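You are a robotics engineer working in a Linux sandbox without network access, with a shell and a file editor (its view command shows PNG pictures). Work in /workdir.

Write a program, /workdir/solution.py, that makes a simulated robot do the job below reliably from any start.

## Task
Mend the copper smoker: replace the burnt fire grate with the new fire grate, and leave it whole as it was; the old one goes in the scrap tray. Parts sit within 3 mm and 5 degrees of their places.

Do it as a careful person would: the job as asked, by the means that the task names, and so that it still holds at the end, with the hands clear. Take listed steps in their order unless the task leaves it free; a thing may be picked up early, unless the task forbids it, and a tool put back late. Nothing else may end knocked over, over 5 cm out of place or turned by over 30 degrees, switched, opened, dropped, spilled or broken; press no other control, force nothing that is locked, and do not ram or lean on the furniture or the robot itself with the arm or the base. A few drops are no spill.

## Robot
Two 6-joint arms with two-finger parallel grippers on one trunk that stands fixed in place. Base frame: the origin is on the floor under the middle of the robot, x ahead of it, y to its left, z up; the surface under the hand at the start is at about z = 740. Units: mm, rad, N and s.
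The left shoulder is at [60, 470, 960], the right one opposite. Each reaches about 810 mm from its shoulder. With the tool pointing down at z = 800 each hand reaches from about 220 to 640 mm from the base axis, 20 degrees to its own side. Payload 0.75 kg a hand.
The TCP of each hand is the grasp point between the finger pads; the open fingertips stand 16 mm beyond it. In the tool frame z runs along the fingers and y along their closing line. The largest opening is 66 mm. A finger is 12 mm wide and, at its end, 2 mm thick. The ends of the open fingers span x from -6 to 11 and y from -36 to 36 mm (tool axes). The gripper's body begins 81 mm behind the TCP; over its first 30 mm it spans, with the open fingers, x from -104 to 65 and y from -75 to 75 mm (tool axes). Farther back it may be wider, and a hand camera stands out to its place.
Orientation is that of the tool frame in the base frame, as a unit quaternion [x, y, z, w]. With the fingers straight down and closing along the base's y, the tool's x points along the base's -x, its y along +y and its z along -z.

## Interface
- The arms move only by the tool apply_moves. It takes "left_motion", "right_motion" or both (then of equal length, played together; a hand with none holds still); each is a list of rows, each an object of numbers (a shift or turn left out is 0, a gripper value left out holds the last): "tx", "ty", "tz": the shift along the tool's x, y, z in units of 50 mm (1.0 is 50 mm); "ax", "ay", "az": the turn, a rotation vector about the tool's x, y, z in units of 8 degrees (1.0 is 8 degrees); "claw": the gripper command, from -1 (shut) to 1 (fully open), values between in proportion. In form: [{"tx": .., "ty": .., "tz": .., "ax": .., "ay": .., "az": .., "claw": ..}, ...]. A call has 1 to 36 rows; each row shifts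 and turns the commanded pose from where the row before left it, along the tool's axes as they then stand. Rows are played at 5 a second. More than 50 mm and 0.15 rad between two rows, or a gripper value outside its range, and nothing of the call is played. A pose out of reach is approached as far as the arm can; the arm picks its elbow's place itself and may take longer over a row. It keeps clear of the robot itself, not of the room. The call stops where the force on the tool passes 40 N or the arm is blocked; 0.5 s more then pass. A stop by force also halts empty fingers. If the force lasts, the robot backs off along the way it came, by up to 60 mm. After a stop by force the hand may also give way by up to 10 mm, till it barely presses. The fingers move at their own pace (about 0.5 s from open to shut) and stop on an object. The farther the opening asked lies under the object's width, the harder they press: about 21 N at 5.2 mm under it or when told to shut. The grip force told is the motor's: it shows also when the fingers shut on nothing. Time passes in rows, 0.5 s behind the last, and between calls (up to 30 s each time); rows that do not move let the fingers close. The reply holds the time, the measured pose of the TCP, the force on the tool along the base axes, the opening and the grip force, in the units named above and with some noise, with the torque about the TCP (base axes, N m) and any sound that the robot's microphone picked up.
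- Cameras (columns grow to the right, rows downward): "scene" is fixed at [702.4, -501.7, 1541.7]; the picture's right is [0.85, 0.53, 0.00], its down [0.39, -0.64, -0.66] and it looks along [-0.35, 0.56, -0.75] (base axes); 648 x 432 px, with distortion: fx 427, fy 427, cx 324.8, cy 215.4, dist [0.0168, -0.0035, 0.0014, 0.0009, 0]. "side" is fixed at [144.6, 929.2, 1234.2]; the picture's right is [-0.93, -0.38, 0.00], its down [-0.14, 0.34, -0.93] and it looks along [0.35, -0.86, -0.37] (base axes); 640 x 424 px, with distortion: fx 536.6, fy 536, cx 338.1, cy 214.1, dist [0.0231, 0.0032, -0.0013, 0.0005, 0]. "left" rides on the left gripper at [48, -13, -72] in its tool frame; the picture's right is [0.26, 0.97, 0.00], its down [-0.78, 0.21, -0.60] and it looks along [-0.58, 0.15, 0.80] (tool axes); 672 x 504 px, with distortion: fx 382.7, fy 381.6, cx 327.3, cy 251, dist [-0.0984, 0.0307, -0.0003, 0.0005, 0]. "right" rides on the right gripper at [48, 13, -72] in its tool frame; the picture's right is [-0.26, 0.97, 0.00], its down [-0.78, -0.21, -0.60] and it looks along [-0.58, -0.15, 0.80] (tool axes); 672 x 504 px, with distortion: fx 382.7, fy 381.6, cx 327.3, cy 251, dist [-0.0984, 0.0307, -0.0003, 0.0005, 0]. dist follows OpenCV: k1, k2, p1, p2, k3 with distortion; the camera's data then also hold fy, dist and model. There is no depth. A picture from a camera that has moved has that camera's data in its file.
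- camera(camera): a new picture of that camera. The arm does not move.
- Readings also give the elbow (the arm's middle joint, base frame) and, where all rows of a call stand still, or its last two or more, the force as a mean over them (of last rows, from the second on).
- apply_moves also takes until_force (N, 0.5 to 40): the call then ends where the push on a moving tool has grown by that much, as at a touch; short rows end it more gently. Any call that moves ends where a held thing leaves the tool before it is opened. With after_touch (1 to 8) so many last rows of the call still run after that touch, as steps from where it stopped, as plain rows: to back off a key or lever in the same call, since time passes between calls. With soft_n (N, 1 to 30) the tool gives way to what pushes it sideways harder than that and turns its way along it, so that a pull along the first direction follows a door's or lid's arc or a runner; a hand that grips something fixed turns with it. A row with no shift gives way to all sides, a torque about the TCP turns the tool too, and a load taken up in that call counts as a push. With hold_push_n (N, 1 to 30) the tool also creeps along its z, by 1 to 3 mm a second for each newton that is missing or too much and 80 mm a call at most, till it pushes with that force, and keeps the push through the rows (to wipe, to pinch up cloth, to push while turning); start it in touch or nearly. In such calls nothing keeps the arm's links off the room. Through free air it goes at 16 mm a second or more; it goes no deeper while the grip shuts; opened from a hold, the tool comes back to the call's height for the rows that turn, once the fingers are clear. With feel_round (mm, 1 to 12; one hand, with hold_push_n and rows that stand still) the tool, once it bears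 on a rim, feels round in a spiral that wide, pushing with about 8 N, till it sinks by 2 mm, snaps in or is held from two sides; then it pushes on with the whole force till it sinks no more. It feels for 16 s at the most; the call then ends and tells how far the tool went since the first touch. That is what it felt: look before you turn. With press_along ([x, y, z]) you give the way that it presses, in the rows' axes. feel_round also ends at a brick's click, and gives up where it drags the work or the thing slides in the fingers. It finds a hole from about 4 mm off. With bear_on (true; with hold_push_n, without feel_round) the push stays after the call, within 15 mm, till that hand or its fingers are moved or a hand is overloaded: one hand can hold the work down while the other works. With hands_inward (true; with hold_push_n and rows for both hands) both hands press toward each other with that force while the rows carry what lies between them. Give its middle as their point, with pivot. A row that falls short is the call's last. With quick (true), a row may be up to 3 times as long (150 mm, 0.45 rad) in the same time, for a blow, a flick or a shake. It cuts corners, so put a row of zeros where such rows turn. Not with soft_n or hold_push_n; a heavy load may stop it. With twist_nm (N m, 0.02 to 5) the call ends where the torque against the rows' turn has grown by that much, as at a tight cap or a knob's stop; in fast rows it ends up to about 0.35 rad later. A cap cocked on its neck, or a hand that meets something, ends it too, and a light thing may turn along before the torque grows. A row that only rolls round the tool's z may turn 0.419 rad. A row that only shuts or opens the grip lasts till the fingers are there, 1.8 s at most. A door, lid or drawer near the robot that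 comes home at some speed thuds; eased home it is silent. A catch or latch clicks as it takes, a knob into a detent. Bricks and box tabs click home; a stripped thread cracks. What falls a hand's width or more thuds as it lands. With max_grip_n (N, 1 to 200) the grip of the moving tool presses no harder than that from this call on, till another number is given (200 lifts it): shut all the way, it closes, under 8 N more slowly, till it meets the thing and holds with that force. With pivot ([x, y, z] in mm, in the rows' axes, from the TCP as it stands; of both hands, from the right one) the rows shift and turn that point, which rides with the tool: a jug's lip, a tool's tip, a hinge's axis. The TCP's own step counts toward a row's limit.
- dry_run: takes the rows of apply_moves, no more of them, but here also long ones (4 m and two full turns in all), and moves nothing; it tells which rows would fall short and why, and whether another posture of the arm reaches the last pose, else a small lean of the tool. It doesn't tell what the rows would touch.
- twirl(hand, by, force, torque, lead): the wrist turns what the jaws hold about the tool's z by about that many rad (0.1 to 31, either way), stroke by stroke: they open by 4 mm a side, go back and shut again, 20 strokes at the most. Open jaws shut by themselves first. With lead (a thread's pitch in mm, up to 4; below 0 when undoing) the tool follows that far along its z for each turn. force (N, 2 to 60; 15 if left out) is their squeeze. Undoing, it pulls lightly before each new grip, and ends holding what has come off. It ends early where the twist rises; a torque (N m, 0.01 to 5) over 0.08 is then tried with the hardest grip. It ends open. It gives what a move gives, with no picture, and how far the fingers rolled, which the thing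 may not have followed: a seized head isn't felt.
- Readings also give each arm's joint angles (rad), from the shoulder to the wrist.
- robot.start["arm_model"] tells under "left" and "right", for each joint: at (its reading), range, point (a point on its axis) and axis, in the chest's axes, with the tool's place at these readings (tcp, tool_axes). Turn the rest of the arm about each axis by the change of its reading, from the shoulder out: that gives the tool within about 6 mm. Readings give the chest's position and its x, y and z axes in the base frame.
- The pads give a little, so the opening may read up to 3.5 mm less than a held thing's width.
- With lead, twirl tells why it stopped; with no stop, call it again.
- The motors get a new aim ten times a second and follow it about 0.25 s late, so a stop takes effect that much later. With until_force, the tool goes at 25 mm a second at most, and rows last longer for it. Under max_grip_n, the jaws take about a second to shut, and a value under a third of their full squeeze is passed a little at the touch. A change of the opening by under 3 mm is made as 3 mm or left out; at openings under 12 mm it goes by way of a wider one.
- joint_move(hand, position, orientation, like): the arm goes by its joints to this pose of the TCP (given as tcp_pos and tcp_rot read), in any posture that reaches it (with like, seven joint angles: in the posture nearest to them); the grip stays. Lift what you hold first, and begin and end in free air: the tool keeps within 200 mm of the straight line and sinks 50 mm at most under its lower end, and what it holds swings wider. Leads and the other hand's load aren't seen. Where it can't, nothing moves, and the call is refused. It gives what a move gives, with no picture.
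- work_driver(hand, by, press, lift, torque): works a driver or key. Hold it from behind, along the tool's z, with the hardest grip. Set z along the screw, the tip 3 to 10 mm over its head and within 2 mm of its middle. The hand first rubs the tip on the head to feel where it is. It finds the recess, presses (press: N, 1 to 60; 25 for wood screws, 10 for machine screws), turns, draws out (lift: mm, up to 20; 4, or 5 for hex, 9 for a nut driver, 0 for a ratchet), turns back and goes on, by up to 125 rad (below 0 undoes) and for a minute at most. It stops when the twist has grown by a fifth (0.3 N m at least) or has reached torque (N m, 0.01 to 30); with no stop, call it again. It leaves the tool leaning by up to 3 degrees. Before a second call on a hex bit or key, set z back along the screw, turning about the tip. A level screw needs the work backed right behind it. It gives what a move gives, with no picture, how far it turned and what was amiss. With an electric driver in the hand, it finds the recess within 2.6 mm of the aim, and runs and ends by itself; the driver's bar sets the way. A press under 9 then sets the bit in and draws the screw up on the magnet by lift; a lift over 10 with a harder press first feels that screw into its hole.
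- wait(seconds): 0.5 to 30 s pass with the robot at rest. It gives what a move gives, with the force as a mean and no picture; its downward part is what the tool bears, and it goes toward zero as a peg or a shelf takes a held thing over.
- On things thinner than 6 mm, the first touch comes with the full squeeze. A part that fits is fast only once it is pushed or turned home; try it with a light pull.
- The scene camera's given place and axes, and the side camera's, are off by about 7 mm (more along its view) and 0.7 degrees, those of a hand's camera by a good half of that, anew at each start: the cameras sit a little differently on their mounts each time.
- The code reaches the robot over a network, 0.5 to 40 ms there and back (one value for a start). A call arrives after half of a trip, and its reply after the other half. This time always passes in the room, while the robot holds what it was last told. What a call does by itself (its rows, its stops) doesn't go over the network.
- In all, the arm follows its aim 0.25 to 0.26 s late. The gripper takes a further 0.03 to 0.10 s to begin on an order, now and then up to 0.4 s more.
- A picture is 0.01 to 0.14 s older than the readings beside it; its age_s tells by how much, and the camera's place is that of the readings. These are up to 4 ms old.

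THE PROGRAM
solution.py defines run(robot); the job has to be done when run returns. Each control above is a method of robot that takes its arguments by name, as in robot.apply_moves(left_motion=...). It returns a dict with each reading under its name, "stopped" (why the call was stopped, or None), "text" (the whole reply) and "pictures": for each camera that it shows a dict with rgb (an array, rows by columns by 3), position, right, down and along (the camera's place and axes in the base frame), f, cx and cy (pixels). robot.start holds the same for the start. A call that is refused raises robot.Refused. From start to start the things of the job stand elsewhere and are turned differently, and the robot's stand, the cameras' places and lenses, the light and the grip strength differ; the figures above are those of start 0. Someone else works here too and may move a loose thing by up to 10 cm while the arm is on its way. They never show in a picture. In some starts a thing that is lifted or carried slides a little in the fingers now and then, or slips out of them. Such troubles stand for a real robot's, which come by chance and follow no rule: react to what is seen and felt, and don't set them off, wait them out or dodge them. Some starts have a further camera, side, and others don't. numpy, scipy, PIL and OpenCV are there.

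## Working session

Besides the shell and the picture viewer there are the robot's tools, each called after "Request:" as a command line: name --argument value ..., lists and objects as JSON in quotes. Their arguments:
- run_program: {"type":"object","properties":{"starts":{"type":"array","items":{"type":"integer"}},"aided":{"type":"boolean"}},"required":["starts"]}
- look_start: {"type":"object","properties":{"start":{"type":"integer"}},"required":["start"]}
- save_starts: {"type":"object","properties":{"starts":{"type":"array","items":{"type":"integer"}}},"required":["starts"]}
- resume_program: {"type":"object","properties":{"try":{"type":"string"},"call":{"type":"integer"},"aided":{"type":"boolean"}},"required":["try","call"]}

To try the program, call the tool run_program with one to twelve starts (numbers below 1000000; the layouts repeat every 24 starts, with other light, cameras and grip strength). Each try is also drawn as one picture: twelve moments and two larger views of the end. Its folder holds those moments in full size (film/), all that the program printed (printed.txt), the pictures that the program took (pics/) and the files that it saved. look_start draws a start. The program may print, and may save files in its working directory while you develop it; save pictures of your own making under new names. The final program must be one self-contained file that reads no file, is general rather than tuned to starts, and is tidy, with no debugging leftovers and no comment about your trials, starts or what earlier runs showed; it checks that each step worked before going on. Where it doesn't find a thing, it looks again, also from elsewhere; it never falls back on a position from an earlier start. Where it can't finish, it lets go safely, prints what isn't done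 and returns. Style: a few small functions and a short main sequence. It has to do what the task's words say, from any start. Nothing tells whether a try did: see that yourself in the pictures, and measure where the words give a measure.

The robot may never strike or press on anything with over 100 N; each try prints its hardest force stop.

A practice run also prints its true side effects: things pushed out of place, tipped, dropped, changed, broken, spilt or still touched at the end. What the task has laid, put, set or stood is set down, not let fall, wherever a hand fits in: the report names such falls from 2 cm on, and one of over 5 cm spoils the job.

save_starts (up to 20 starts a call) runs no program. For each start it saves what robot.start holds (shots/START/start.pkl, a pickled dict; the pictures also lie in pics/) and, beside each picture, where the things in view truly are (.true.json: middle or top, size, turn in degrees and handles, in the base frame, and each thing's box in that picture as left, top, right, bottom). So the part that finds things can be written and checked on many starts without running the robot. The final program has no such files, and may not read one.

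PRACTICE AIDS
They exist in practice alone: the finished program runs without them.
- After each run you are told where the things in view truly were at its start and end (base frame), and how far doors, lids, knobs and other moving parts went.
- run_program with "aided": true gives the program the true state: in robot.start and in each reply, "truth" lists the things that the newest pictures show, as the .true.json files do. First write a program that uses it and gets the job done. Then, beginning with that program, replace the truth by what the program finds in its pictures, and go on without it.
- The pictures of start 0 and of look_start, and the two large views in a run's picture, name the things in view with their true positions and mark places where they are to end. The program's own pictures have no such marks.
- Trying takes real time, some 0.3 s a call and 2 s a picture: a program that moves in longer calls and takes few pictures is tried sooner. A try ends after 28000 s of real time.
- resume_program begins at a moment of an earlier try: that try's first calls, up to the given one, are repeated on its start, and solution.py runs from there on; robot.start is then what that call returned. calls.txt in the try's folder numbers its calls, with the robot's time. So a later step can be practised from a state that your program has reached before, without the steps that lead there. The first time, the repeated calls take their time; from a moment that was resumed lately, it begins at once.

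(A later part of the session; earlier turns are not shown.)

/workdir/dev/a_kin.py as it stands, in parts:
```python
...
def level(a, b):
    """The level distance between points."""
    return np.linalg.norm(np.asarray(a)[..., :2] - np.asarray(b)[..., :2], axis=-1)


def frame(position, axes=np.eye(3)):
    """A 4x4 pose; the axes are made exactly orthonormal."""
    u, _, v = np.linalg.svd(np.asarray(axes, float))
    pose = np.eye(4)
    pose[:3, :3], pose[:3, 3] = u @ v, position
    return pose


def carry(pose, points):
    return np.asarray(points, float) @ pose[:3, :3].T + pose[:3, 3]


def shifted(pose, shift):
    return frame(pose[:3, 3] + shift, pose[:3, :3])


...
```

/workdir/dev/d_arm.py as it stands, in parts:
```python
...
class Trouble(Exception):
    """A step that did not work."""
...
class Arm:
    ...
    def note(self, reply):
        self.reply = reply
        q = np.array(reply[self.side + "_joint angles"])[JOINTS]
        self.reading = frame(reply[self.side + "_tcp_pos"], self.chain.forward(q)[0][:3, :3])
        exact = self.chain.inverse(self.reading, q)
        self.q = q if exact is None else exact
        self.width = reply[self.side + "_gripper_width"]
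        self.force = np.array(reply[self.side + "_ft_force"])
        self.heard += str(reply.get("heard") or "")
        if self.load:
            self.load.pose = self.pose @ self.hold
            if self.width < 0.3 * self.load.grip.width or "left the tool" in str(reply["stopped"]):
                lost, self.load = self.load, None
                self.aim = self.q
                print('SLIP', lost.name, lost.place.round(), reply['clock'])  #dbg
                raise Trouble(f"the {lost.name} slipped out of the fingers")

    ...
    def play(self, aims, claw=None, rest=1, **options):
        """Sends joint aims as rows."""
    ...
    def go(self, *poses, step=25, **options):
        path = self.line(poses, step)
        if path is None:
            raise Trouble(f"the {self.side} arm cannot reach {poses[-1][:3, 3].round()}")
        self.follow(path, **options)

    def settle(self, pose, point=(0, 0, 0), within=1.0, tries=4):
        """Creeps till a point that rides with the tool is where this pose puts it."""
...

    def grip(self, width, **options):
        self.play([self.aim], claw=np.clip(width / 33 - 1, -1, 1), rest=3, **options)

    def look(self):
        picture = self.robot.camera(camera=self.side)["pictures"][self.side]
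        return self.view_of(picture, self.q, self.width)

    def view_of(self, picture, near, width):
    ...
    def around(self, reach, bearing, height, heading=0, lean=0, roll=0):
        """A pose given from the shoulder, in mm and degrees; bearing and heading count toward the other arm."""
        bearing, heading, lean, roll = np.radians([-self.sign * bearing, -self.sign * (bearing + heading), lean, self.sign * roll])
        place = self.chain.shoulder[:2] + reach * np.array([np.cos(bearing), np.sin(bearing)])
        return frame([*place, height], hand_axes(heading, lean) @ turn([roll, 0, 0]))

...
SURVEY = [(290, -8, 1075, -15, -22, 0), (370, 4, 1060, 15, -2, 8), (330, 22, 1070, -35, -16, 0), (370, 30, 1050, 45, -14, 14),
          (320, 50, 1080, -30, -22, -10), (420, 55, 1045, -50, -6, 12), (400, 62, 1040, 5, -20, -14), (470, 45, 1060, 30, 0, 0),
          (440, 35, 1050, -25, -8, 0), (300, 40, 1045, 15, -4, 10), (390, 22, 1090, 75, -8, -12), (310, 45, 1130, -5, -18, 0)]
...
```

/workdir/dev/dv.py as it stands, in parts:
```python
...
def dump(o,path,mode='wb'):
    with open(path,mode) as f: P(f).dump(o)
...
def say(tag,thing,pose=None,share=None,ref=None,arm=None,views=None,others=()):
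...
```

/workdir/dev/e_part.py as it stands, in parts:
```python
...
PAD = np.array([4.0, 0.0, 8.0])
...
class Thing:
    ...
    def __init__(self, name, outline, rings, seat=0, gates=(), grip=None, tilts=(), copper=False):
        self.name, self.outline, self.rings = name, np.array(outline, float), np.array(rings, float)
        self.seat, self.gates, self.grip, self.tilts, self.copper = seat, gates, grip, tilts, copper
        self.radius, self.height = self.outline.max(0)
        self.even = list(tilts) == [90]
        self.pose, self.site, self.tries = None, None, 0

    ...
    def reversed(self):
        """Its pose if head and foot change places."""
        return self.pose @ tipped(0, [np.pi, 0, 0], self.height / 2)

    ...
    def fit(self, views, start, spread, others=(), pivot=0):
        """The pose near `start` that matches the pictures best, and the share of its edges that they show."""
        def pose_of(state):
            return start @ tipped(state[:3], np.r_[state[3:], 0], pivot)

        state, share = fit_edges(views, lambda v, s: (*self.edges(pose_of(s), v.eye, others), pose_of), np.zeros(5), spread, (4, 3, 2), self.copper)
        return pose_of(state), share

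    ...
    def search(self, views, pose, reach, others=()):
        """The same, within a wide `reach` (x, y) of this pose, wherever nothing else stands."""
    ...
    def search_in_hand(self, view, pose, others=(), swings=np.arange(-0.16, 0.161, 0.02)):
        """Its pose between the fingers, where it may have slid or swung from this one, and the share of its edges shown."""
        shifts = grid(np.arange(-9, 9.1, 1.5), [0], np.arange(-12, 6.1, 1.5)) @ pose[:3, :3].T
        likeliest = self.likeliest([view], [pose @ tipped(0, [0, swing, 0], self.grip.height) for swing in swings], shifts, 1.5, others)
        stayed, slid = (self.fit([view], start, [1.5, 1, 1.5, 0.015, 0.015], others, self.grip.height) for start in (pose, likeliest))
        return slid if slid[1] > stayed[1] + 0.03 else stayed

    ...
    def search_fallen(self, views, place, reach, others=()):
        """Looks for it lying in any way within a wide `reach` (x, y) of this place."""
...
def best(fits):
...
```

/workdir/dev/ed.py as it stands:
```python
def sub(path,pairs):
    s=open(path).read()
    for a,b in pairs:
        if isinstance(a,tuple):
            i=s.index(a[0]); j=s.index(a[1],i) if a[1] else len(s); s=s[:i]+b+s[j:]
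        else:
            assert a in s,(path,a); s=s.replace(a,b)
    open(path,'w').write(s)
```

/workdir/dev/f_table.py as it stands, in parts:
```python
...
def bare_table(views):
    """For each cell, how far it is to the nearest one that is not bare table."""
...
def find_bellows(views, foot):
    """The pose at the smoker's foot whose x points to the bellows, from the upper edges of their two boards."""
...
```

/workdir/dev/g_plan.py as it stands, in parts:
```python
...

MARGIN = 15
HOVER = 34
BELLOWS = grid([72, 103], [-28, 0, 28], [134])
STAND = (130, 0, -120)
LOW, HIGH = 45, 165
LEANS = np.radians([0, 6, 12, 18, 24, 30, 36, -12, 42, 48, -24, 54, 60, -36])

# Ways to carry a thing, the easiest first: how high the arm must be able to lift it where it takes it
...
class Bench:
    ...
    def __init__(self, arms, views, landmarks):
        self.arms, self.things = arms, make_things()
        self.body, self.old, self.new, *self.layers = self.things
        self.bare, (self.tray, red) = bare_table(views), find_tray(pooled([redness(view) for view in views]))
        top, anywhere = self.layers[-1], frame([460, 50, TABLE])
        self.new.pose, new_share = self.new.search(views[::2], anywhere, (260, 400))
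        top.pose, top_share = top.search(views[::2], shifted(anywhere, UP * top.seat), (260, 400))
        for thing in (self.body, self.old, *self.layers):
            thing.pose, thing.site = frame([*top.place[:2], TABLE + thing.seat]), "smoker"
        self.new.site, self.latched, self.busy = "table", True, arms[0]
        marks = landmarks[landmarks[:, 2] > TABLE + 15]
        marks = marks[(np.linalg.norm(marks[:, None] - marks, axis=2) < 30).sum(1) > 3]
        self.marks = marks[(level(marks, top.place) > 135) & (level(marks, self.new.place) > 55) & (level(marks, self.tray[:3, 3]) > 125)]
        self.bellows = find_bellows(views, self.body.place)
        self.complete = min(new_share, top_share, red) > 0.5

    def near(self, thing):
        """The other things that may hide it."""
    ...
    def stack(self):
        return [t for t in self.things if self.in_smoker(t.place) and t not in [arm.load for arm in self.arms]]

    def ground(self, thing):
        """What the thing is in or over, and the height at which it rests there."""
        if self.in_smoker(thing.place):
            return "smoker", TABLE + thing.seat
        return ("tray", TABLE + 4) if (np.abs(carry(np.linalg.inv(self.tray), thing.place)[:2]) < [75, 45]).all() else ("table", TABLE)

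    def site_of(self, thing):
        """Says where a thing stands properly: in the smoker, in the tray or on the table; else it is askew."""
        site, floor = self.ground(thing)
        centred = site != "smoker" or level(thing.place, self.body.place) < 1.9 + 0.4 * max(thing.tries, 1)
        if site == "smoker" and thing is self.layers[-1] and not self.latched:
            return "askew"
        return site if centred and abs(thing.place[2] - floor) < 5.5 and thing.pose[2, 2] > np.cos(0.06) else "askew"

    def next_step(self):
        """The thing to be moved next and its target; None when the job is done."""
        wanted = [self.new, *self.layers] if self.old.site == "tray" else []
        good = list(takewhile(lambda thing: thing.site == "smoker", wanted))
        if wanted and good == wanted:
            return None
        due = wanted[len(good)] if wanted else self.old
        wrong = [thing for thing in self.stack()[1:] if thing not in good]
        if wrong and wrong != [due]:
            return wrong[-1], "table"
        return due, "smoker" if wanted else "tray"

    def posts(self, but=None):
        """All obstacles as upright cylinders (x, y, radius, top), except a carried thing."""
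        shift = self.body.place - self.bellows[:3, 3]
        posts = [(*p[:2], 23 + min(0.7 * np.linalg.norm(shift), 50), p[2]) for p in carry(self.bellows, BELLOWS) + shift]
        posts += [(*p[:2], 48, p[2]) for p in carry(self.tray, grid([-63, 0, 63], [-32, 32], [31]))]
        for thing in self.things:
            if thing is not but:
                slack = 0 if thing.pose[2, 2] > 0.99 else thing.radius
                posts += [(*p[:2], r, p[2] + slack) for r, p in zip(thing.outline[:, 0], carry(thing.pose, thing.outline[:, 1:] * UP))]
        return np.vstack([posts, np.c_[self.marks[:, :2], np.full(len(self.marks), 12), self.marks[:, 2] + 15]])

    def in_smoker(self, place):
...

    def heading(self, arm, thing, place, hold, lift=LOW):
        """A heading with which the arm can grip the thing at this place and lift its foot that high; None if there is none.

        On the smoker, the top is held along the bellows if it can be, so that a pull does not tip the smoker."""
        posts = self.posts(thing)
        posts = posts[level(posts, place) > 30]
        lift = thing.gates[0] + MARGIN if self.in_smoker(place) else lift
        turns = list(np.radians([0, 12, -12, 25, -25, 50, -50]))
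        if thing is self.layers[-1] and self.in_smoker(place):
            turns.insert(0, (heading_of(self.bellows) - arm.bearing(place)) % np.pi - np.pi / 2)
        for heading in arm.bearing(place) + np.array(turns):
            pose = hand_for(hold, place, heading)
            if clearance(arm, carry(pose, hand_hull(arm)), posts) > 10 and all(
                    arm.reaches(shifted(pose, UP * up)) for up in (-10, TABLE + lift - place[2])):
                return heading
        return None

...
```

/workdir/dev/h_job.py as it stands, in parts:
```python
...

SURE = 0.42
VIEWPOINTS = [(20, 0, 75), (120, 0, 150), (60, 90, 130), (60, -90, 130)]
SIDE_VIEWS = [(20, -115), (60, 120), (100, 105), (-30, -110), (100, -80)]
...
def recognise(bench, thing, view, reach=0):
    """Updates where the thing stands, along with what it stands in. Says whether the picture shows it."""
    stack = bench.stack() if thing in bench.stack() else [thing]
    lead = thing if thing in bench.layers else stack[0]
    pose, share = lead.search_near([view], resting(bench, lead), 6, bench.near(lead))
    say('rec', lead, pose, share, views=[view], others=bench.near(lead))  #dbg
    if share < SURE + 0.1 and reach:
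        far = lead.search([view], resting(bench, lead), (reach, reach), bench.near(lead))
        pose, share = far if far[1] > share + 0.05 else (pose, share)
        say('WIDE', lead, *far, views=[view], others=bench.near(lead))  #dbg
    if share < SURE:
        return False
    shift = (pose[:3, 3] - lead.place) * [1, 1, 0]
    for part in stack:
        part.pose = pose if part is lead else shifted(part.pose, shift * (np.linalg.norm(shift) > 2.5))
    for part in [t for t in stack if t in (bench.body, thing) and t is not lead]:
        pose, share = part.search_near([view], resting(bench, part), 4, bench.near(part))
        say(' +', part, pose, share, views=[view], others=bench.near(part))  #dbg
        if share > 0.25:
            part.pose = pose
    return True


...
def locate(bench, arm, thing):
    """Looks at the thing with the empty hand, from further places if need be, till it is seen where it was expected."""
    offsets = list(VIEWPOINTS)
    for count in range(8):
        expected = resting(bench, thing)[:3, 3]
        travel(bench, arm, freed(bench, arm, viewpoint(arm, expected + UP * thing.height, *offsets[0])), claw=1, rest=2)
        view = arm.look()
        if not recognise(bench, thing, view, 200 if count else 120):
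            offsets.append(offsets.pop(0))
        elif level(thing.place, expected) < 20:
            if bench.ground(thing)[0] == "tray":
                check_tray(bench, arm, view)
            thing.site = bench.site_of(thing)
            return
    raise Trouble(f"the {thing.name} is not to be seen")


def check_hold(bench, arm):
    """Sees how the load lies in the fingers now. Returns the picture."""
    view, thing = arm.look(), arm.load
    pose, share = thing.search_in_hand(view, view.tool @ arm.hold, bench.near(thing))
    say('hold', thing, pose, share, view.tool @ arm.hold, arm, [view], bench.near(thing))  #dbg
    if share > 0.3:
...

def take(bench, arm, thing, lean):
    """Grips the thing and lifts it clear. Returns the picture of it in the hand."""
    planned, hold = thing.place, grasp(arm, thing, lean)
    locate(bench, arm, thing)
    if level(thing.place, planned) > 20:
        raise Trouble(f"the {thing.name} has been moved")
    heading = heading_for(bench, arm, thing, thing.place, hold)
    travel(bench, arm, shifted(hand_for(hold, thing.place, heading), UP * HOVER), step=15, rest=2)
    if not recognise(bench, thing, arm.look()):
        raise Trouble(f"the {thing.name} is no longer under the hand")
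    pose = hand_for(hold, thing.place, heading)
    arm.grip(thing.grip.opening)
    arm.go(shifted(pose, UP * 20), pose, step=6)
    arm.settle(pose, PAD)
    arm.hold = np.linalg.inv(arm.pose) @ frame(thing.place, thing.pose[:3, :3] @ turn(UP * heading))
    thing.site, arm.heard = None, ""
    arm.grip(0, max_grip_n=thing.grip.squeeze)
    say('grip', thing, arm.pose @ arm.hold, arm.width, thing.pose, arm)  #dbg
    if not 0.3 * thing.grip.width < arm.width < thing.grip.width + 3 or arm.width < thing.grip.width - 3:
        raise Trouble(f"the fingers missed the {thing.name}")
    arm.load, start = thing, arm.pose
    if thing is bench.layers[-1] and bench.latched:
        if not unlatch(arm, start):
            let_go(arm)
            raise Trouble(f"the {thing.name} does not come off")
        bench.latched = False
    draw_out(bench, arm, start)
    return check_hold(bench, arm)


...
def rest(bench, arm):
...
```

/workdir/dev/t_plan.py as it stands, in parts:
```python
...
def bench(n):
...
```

View /workdir/v/m1.png

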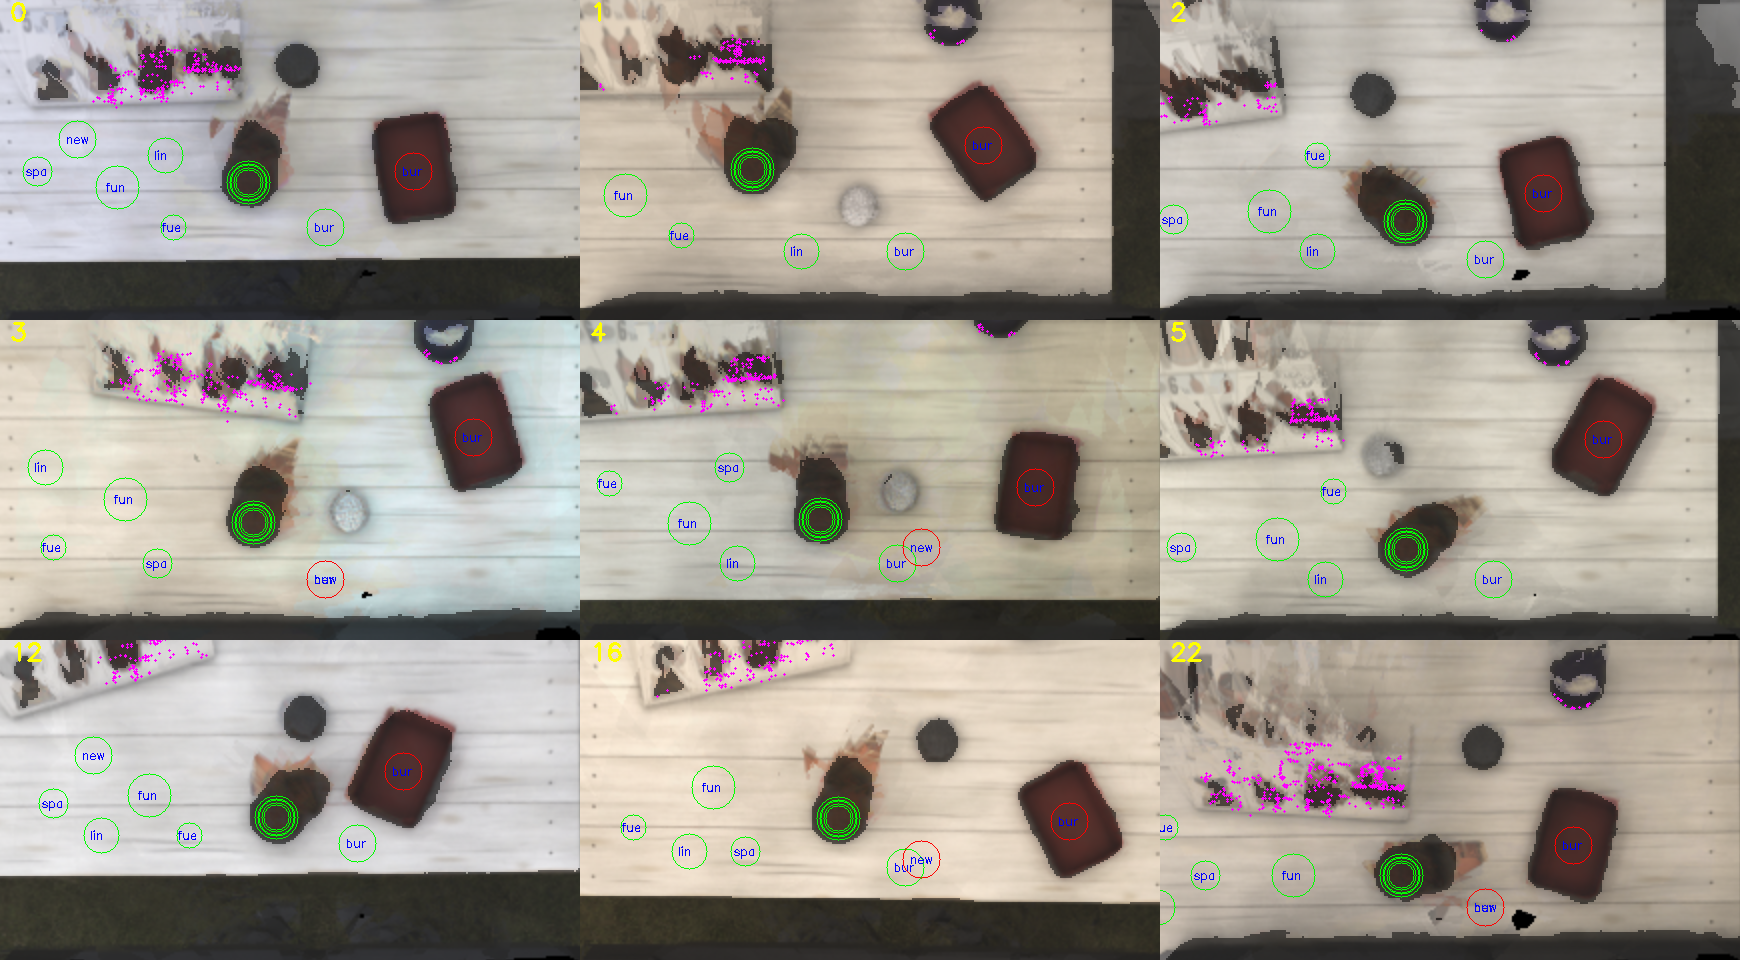

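```bash
cd /workdir; cat > /tmp/e.py <<'E'
from ed import sub
sub('/workdir/dev/d_arm.py',[
('''                lost, self.load = self.load, None
                self.aim = self.q
''','''                lost, self.load, self.aim = self.load, None, self.q
                lost.site = "lost"
'''),
('''    def grip(self, width, **options):
        self.play([self.aim], claw=np.clip(width / 33 - 1, -1, 1), rest=3, **options)
''','''    def grip(self, width, **options):
        self.play([self.aim], claw=np.clip(width / 33 - 1, -1, 1), rest=3, **options)

    def backed(self, distance):
        """Its pose if it goes back along the fingers."""
        return self.pose @ frame(-UP * distance)
'''.split('\n    def backed')[0]),
])
sub('/workdir/dev/e_part.py',[
('self.pose, self.site, self.tries = None, None, 0','self.pose, self.site, self.perch, self.tries = None, None, 0, 0'),
])
sub('/workdir/dev/g_plan.py',[
('''        return [t for t in self.things if self.in_smoker(t.place) and t not in [arm.load for arm in self.arms]]''',
'''        return [t for t in self.things if self.in_smoker(t.place) and t.site != "lost" and t not in [arm.load for arm in self.arms]]'''),
('''            return "smoker", TABLE + thing.seat
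        return ("tray", TABLE + 4) if (np.abs(carry(np.linalg.inv(self.tray), thing.place)[:2]) < [75, 45]).all() else ("table", TABLE)
''','''            return "smoker", TABLE + (thing.perch or thing.seat)
        return ("tray", TABLE + 4) if self.in_tray(thing.place) else ("table", TABLE)
'''),
('''        if site == "smoker" and thing is self.layers[-1] and not self.latched:
''','''        if thing.perch or site == "smoker" and thing is self.layers[-1] and not self.latched:
'''),
('''    def heading(self, arm''','''    def in_tray(self, place):
        return (np.abs(carry(np.linalg.inv(self.tray), place)[:2]) < [75, 45]).all()

    def heading(self, arm'''),
('''        turns = list(np.radians([0, 12, -12, 25, -25, 50, -50]))
''','''        turns = list(np.radians(TURNS if arm.load else TURNS[:7]))
'''),
('LOW, HIGH = 45, 165\n','LOW, HIGH = 45, 165\nTURNS = [0, 12, -12, 25, -25, 50, -50, 75, -75, 100, -100, 125, -125, 150, -150]\n'),
('''        wanted = [self.new, *self.layers] if''','''        for thing in self.things:
            if thing.site == "lying":
                return thing, "table"
        wanted = [self.new, *self.layers] if'''),
('''        top, anywhere = self.layers[-1], frame([460, 50, TABLE])
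''','''        top, anywhere = self.layers[-1], frame(MIDDLE)
'''),
('MARGIN = 15\n','MIDDLE = np.array([460, 50, TABLE])\nMARGIN = 15\n'),
])
sub('/workdir/dev/h_job.py',[
('SURE = 0.42\n','SURE, CERTAIN = 0.42, 0.55\n'),
('lead = thing if thing in bench.layers else stack[0]','lead = thing if thing in bench.layers or thing.perch else stack[0]'),
('''    for count in range(8):
        expected''','''    for count in range(6):
        expected'''),
('''    raise Trouble(f"the {thing.name} is not to be seen")


def check_hold(bench, arm):
    """Sees how the load lies in the fingers now. Returns the picture."""
    view, thing = arm.look(), arm.load
    pose, share = thing.search_in_hand(view, view.tool @ arm.hold, bench.near(thing))
''','''    thing.site = "lost"
    raise Trouble(f"the {thing.name} is not where it was")


def hunt(bench, thing, views):
    """Finds a thing that has gone astray: in or on the smoker, standing on the table, or fallen over."""
    last, others = np.r_[thing.place[:2], TABLE], [t for t in bench.things if t is not thing and t.site != "lost"]
    thing.pose, thing.site, thing.perch = bench.body.pose, "lost", 0
    finds = [thing.search(views, shifted(thing.pose, UP * height), (20, 20), others) for height in (thing.seat, *thing.gates)]
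    thing.pose = frame(0)
    for (place, reach), fallen in product(((last, (200, 200)), (MIDDLE, (280, 680))), range(1 + bool(thing.tilts))):
        if best(finds)[1] < CERTAIN:
            finds.append(thing.search_fallen(views, place, reach, others) if fallen else thing.search(views, frame(place), reach, others))
    pose, share = best(finds)
    for f in finds: say('hunt', thing, *f)  #dbg
    thing.pose = pose if share > SURE else frame(last)
    if share > SURE and pose[2, 2] > 0.5:
        thing.site, thing.perch = None, (pose[2, 3] - TABLE) * (pose[2, 3] > TABLE + thing.seat + 6 and bench.in_smoker(thing.place))
    elif share > SURE:
        if thing.even and level(thing.reversed[:3, 3], last) < level(thing.place, last):
            thing.pose = thing.reversed
        thing.site = "tray" if thing is bench.old and bench.in_tray(thing.middle) else "lying"


def take_stock(bench):
    """Looks over the whole table again and finds whatever is not where it was."""
    views, rise = [], RISES[bench.searches % len(RISES)]
    bench.searches += 1
    for arm in bench.arms:
        call_on(bench, arm)
        rest(bench, arm)
        for place in SURVEY:
            arm.go(shifted(arm.around(*place), UP * rise), step=30, claw=1, rest=2)
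            views.append(arm.look())
    dv.dump(views, f'stock{bench.searches}.pkl')  #dbg
    bench.bellows, bench.bare = find_bellows(views, bench.body.place), np.maximum(bench.bare, bare_table(views))
    for thing in bench.things:
        if thing.site in ("table", "lying") and thing.fit(views, thing.pose, [3, 3, 3, 0.01, 0.01], bench.near(thing))[1] < SURE:
            thing.site = "lost"
    for thing in bench.things:
        if thing.site == "lost":
            hunt(bench, thing, views)
            say(f'FOUND {thing.site}', thing, arm=arm)  #dbg


def check_hold(bench, arm, **options):
    """Sees how the load lies in the fingers now. Returns the picture."""
    view, thing = arm.look(), arm.load
    pose, share = thing.search_in_hand(view, view.tool @ arm.hold, bench.near(thing), **options)
'''),
('''def take(bench, arm, thing, lean):''','''def close_on(arm, thing, pose):
    """Goes down along the fingers to this pose and grips the thing."""
    arm.grip(thing.grip.opening)
    arm.go(pose, step=6)
    arm.settle(pose, PAD)
    thing.site, thing.perch, arm.heard = "lost", 0, ""
    arm.grip(0, max_grip_n=thing.grip.squeeze)
    if abs(arm.width - thing.grip.width) > 3 or arm.width < 0.3 * thing.grip.width:
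        raise Trouble(f"the fingers missed the {thing.name}")
    arm.load, thing.site = thing, None


def take(bench, arm, thing, lean):'''.replace('XX','')),
])
E
grep -n "^def take" -A 28 dev/h_job.py | head -5
```

```text
144:def take(bench, arm, thing, lean):
145-    """Grips the thing and lifts it clear. Returns the picture of it in the hand."""
146-    planned, hold = thing.place, grasp(arm, thing, lean)
147-    locate(bench, arm, thing)
148-    if level(thing.place, planned) > 20:
```

```bash
cd /workdir && ls && ls dev && wc -l dev/[a-i]_*.py
```

```text
dev
dev_bak1
dev_bak2
final.py
lay
mont.py
offs.py
pics
py
runs
shots
solution.py
start0
summ.py
sumrun.py
v
__pycache__
a_kin.py
b_see.py
ba.py
build.py
c_cal.py
c_cal_old.py
d_arm.py
dv.py
e_part.py
ed.py
f_table.py
fing0.py
fing1.py
fing2.py
fing3.py
g_plan.py
geo.py
h_job.py
hy.py
hy2.py
i_main.py
kin.py
kin2.py
meas.py
mock.py
plot.py
runs
sol_run.py
t_cal.py
t_dims.py
t_feat.py
t_feat2.py
t_find.py
t_fits.py
t_fric.py
t_lay.py
t_lin.py
t_lin2.py
t_lin3.py
t_ly.py
t_mc.py
t_mc2.py
t_mc3.py
t_mem.py
t_mk.py
t_plan.py
t_plane.py
t_refit.py
t_scale.py
t_side.py
t_stiff.py
t_tab.py
t_view.py
t_z.py
x.py
xl.py
   96 dev/a_kin.py
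  151 dev/b_see.py
  152 dev/c_cal.py
  137 dev/c_cal_old.py
  225 dev/d_arm.py
  204 dev/e_part.py
   67 dev/f_table.py
  284 dev/g_plan.py
  329 dev/h_job.py
   47 dev/i_main.py
 1692 total
```

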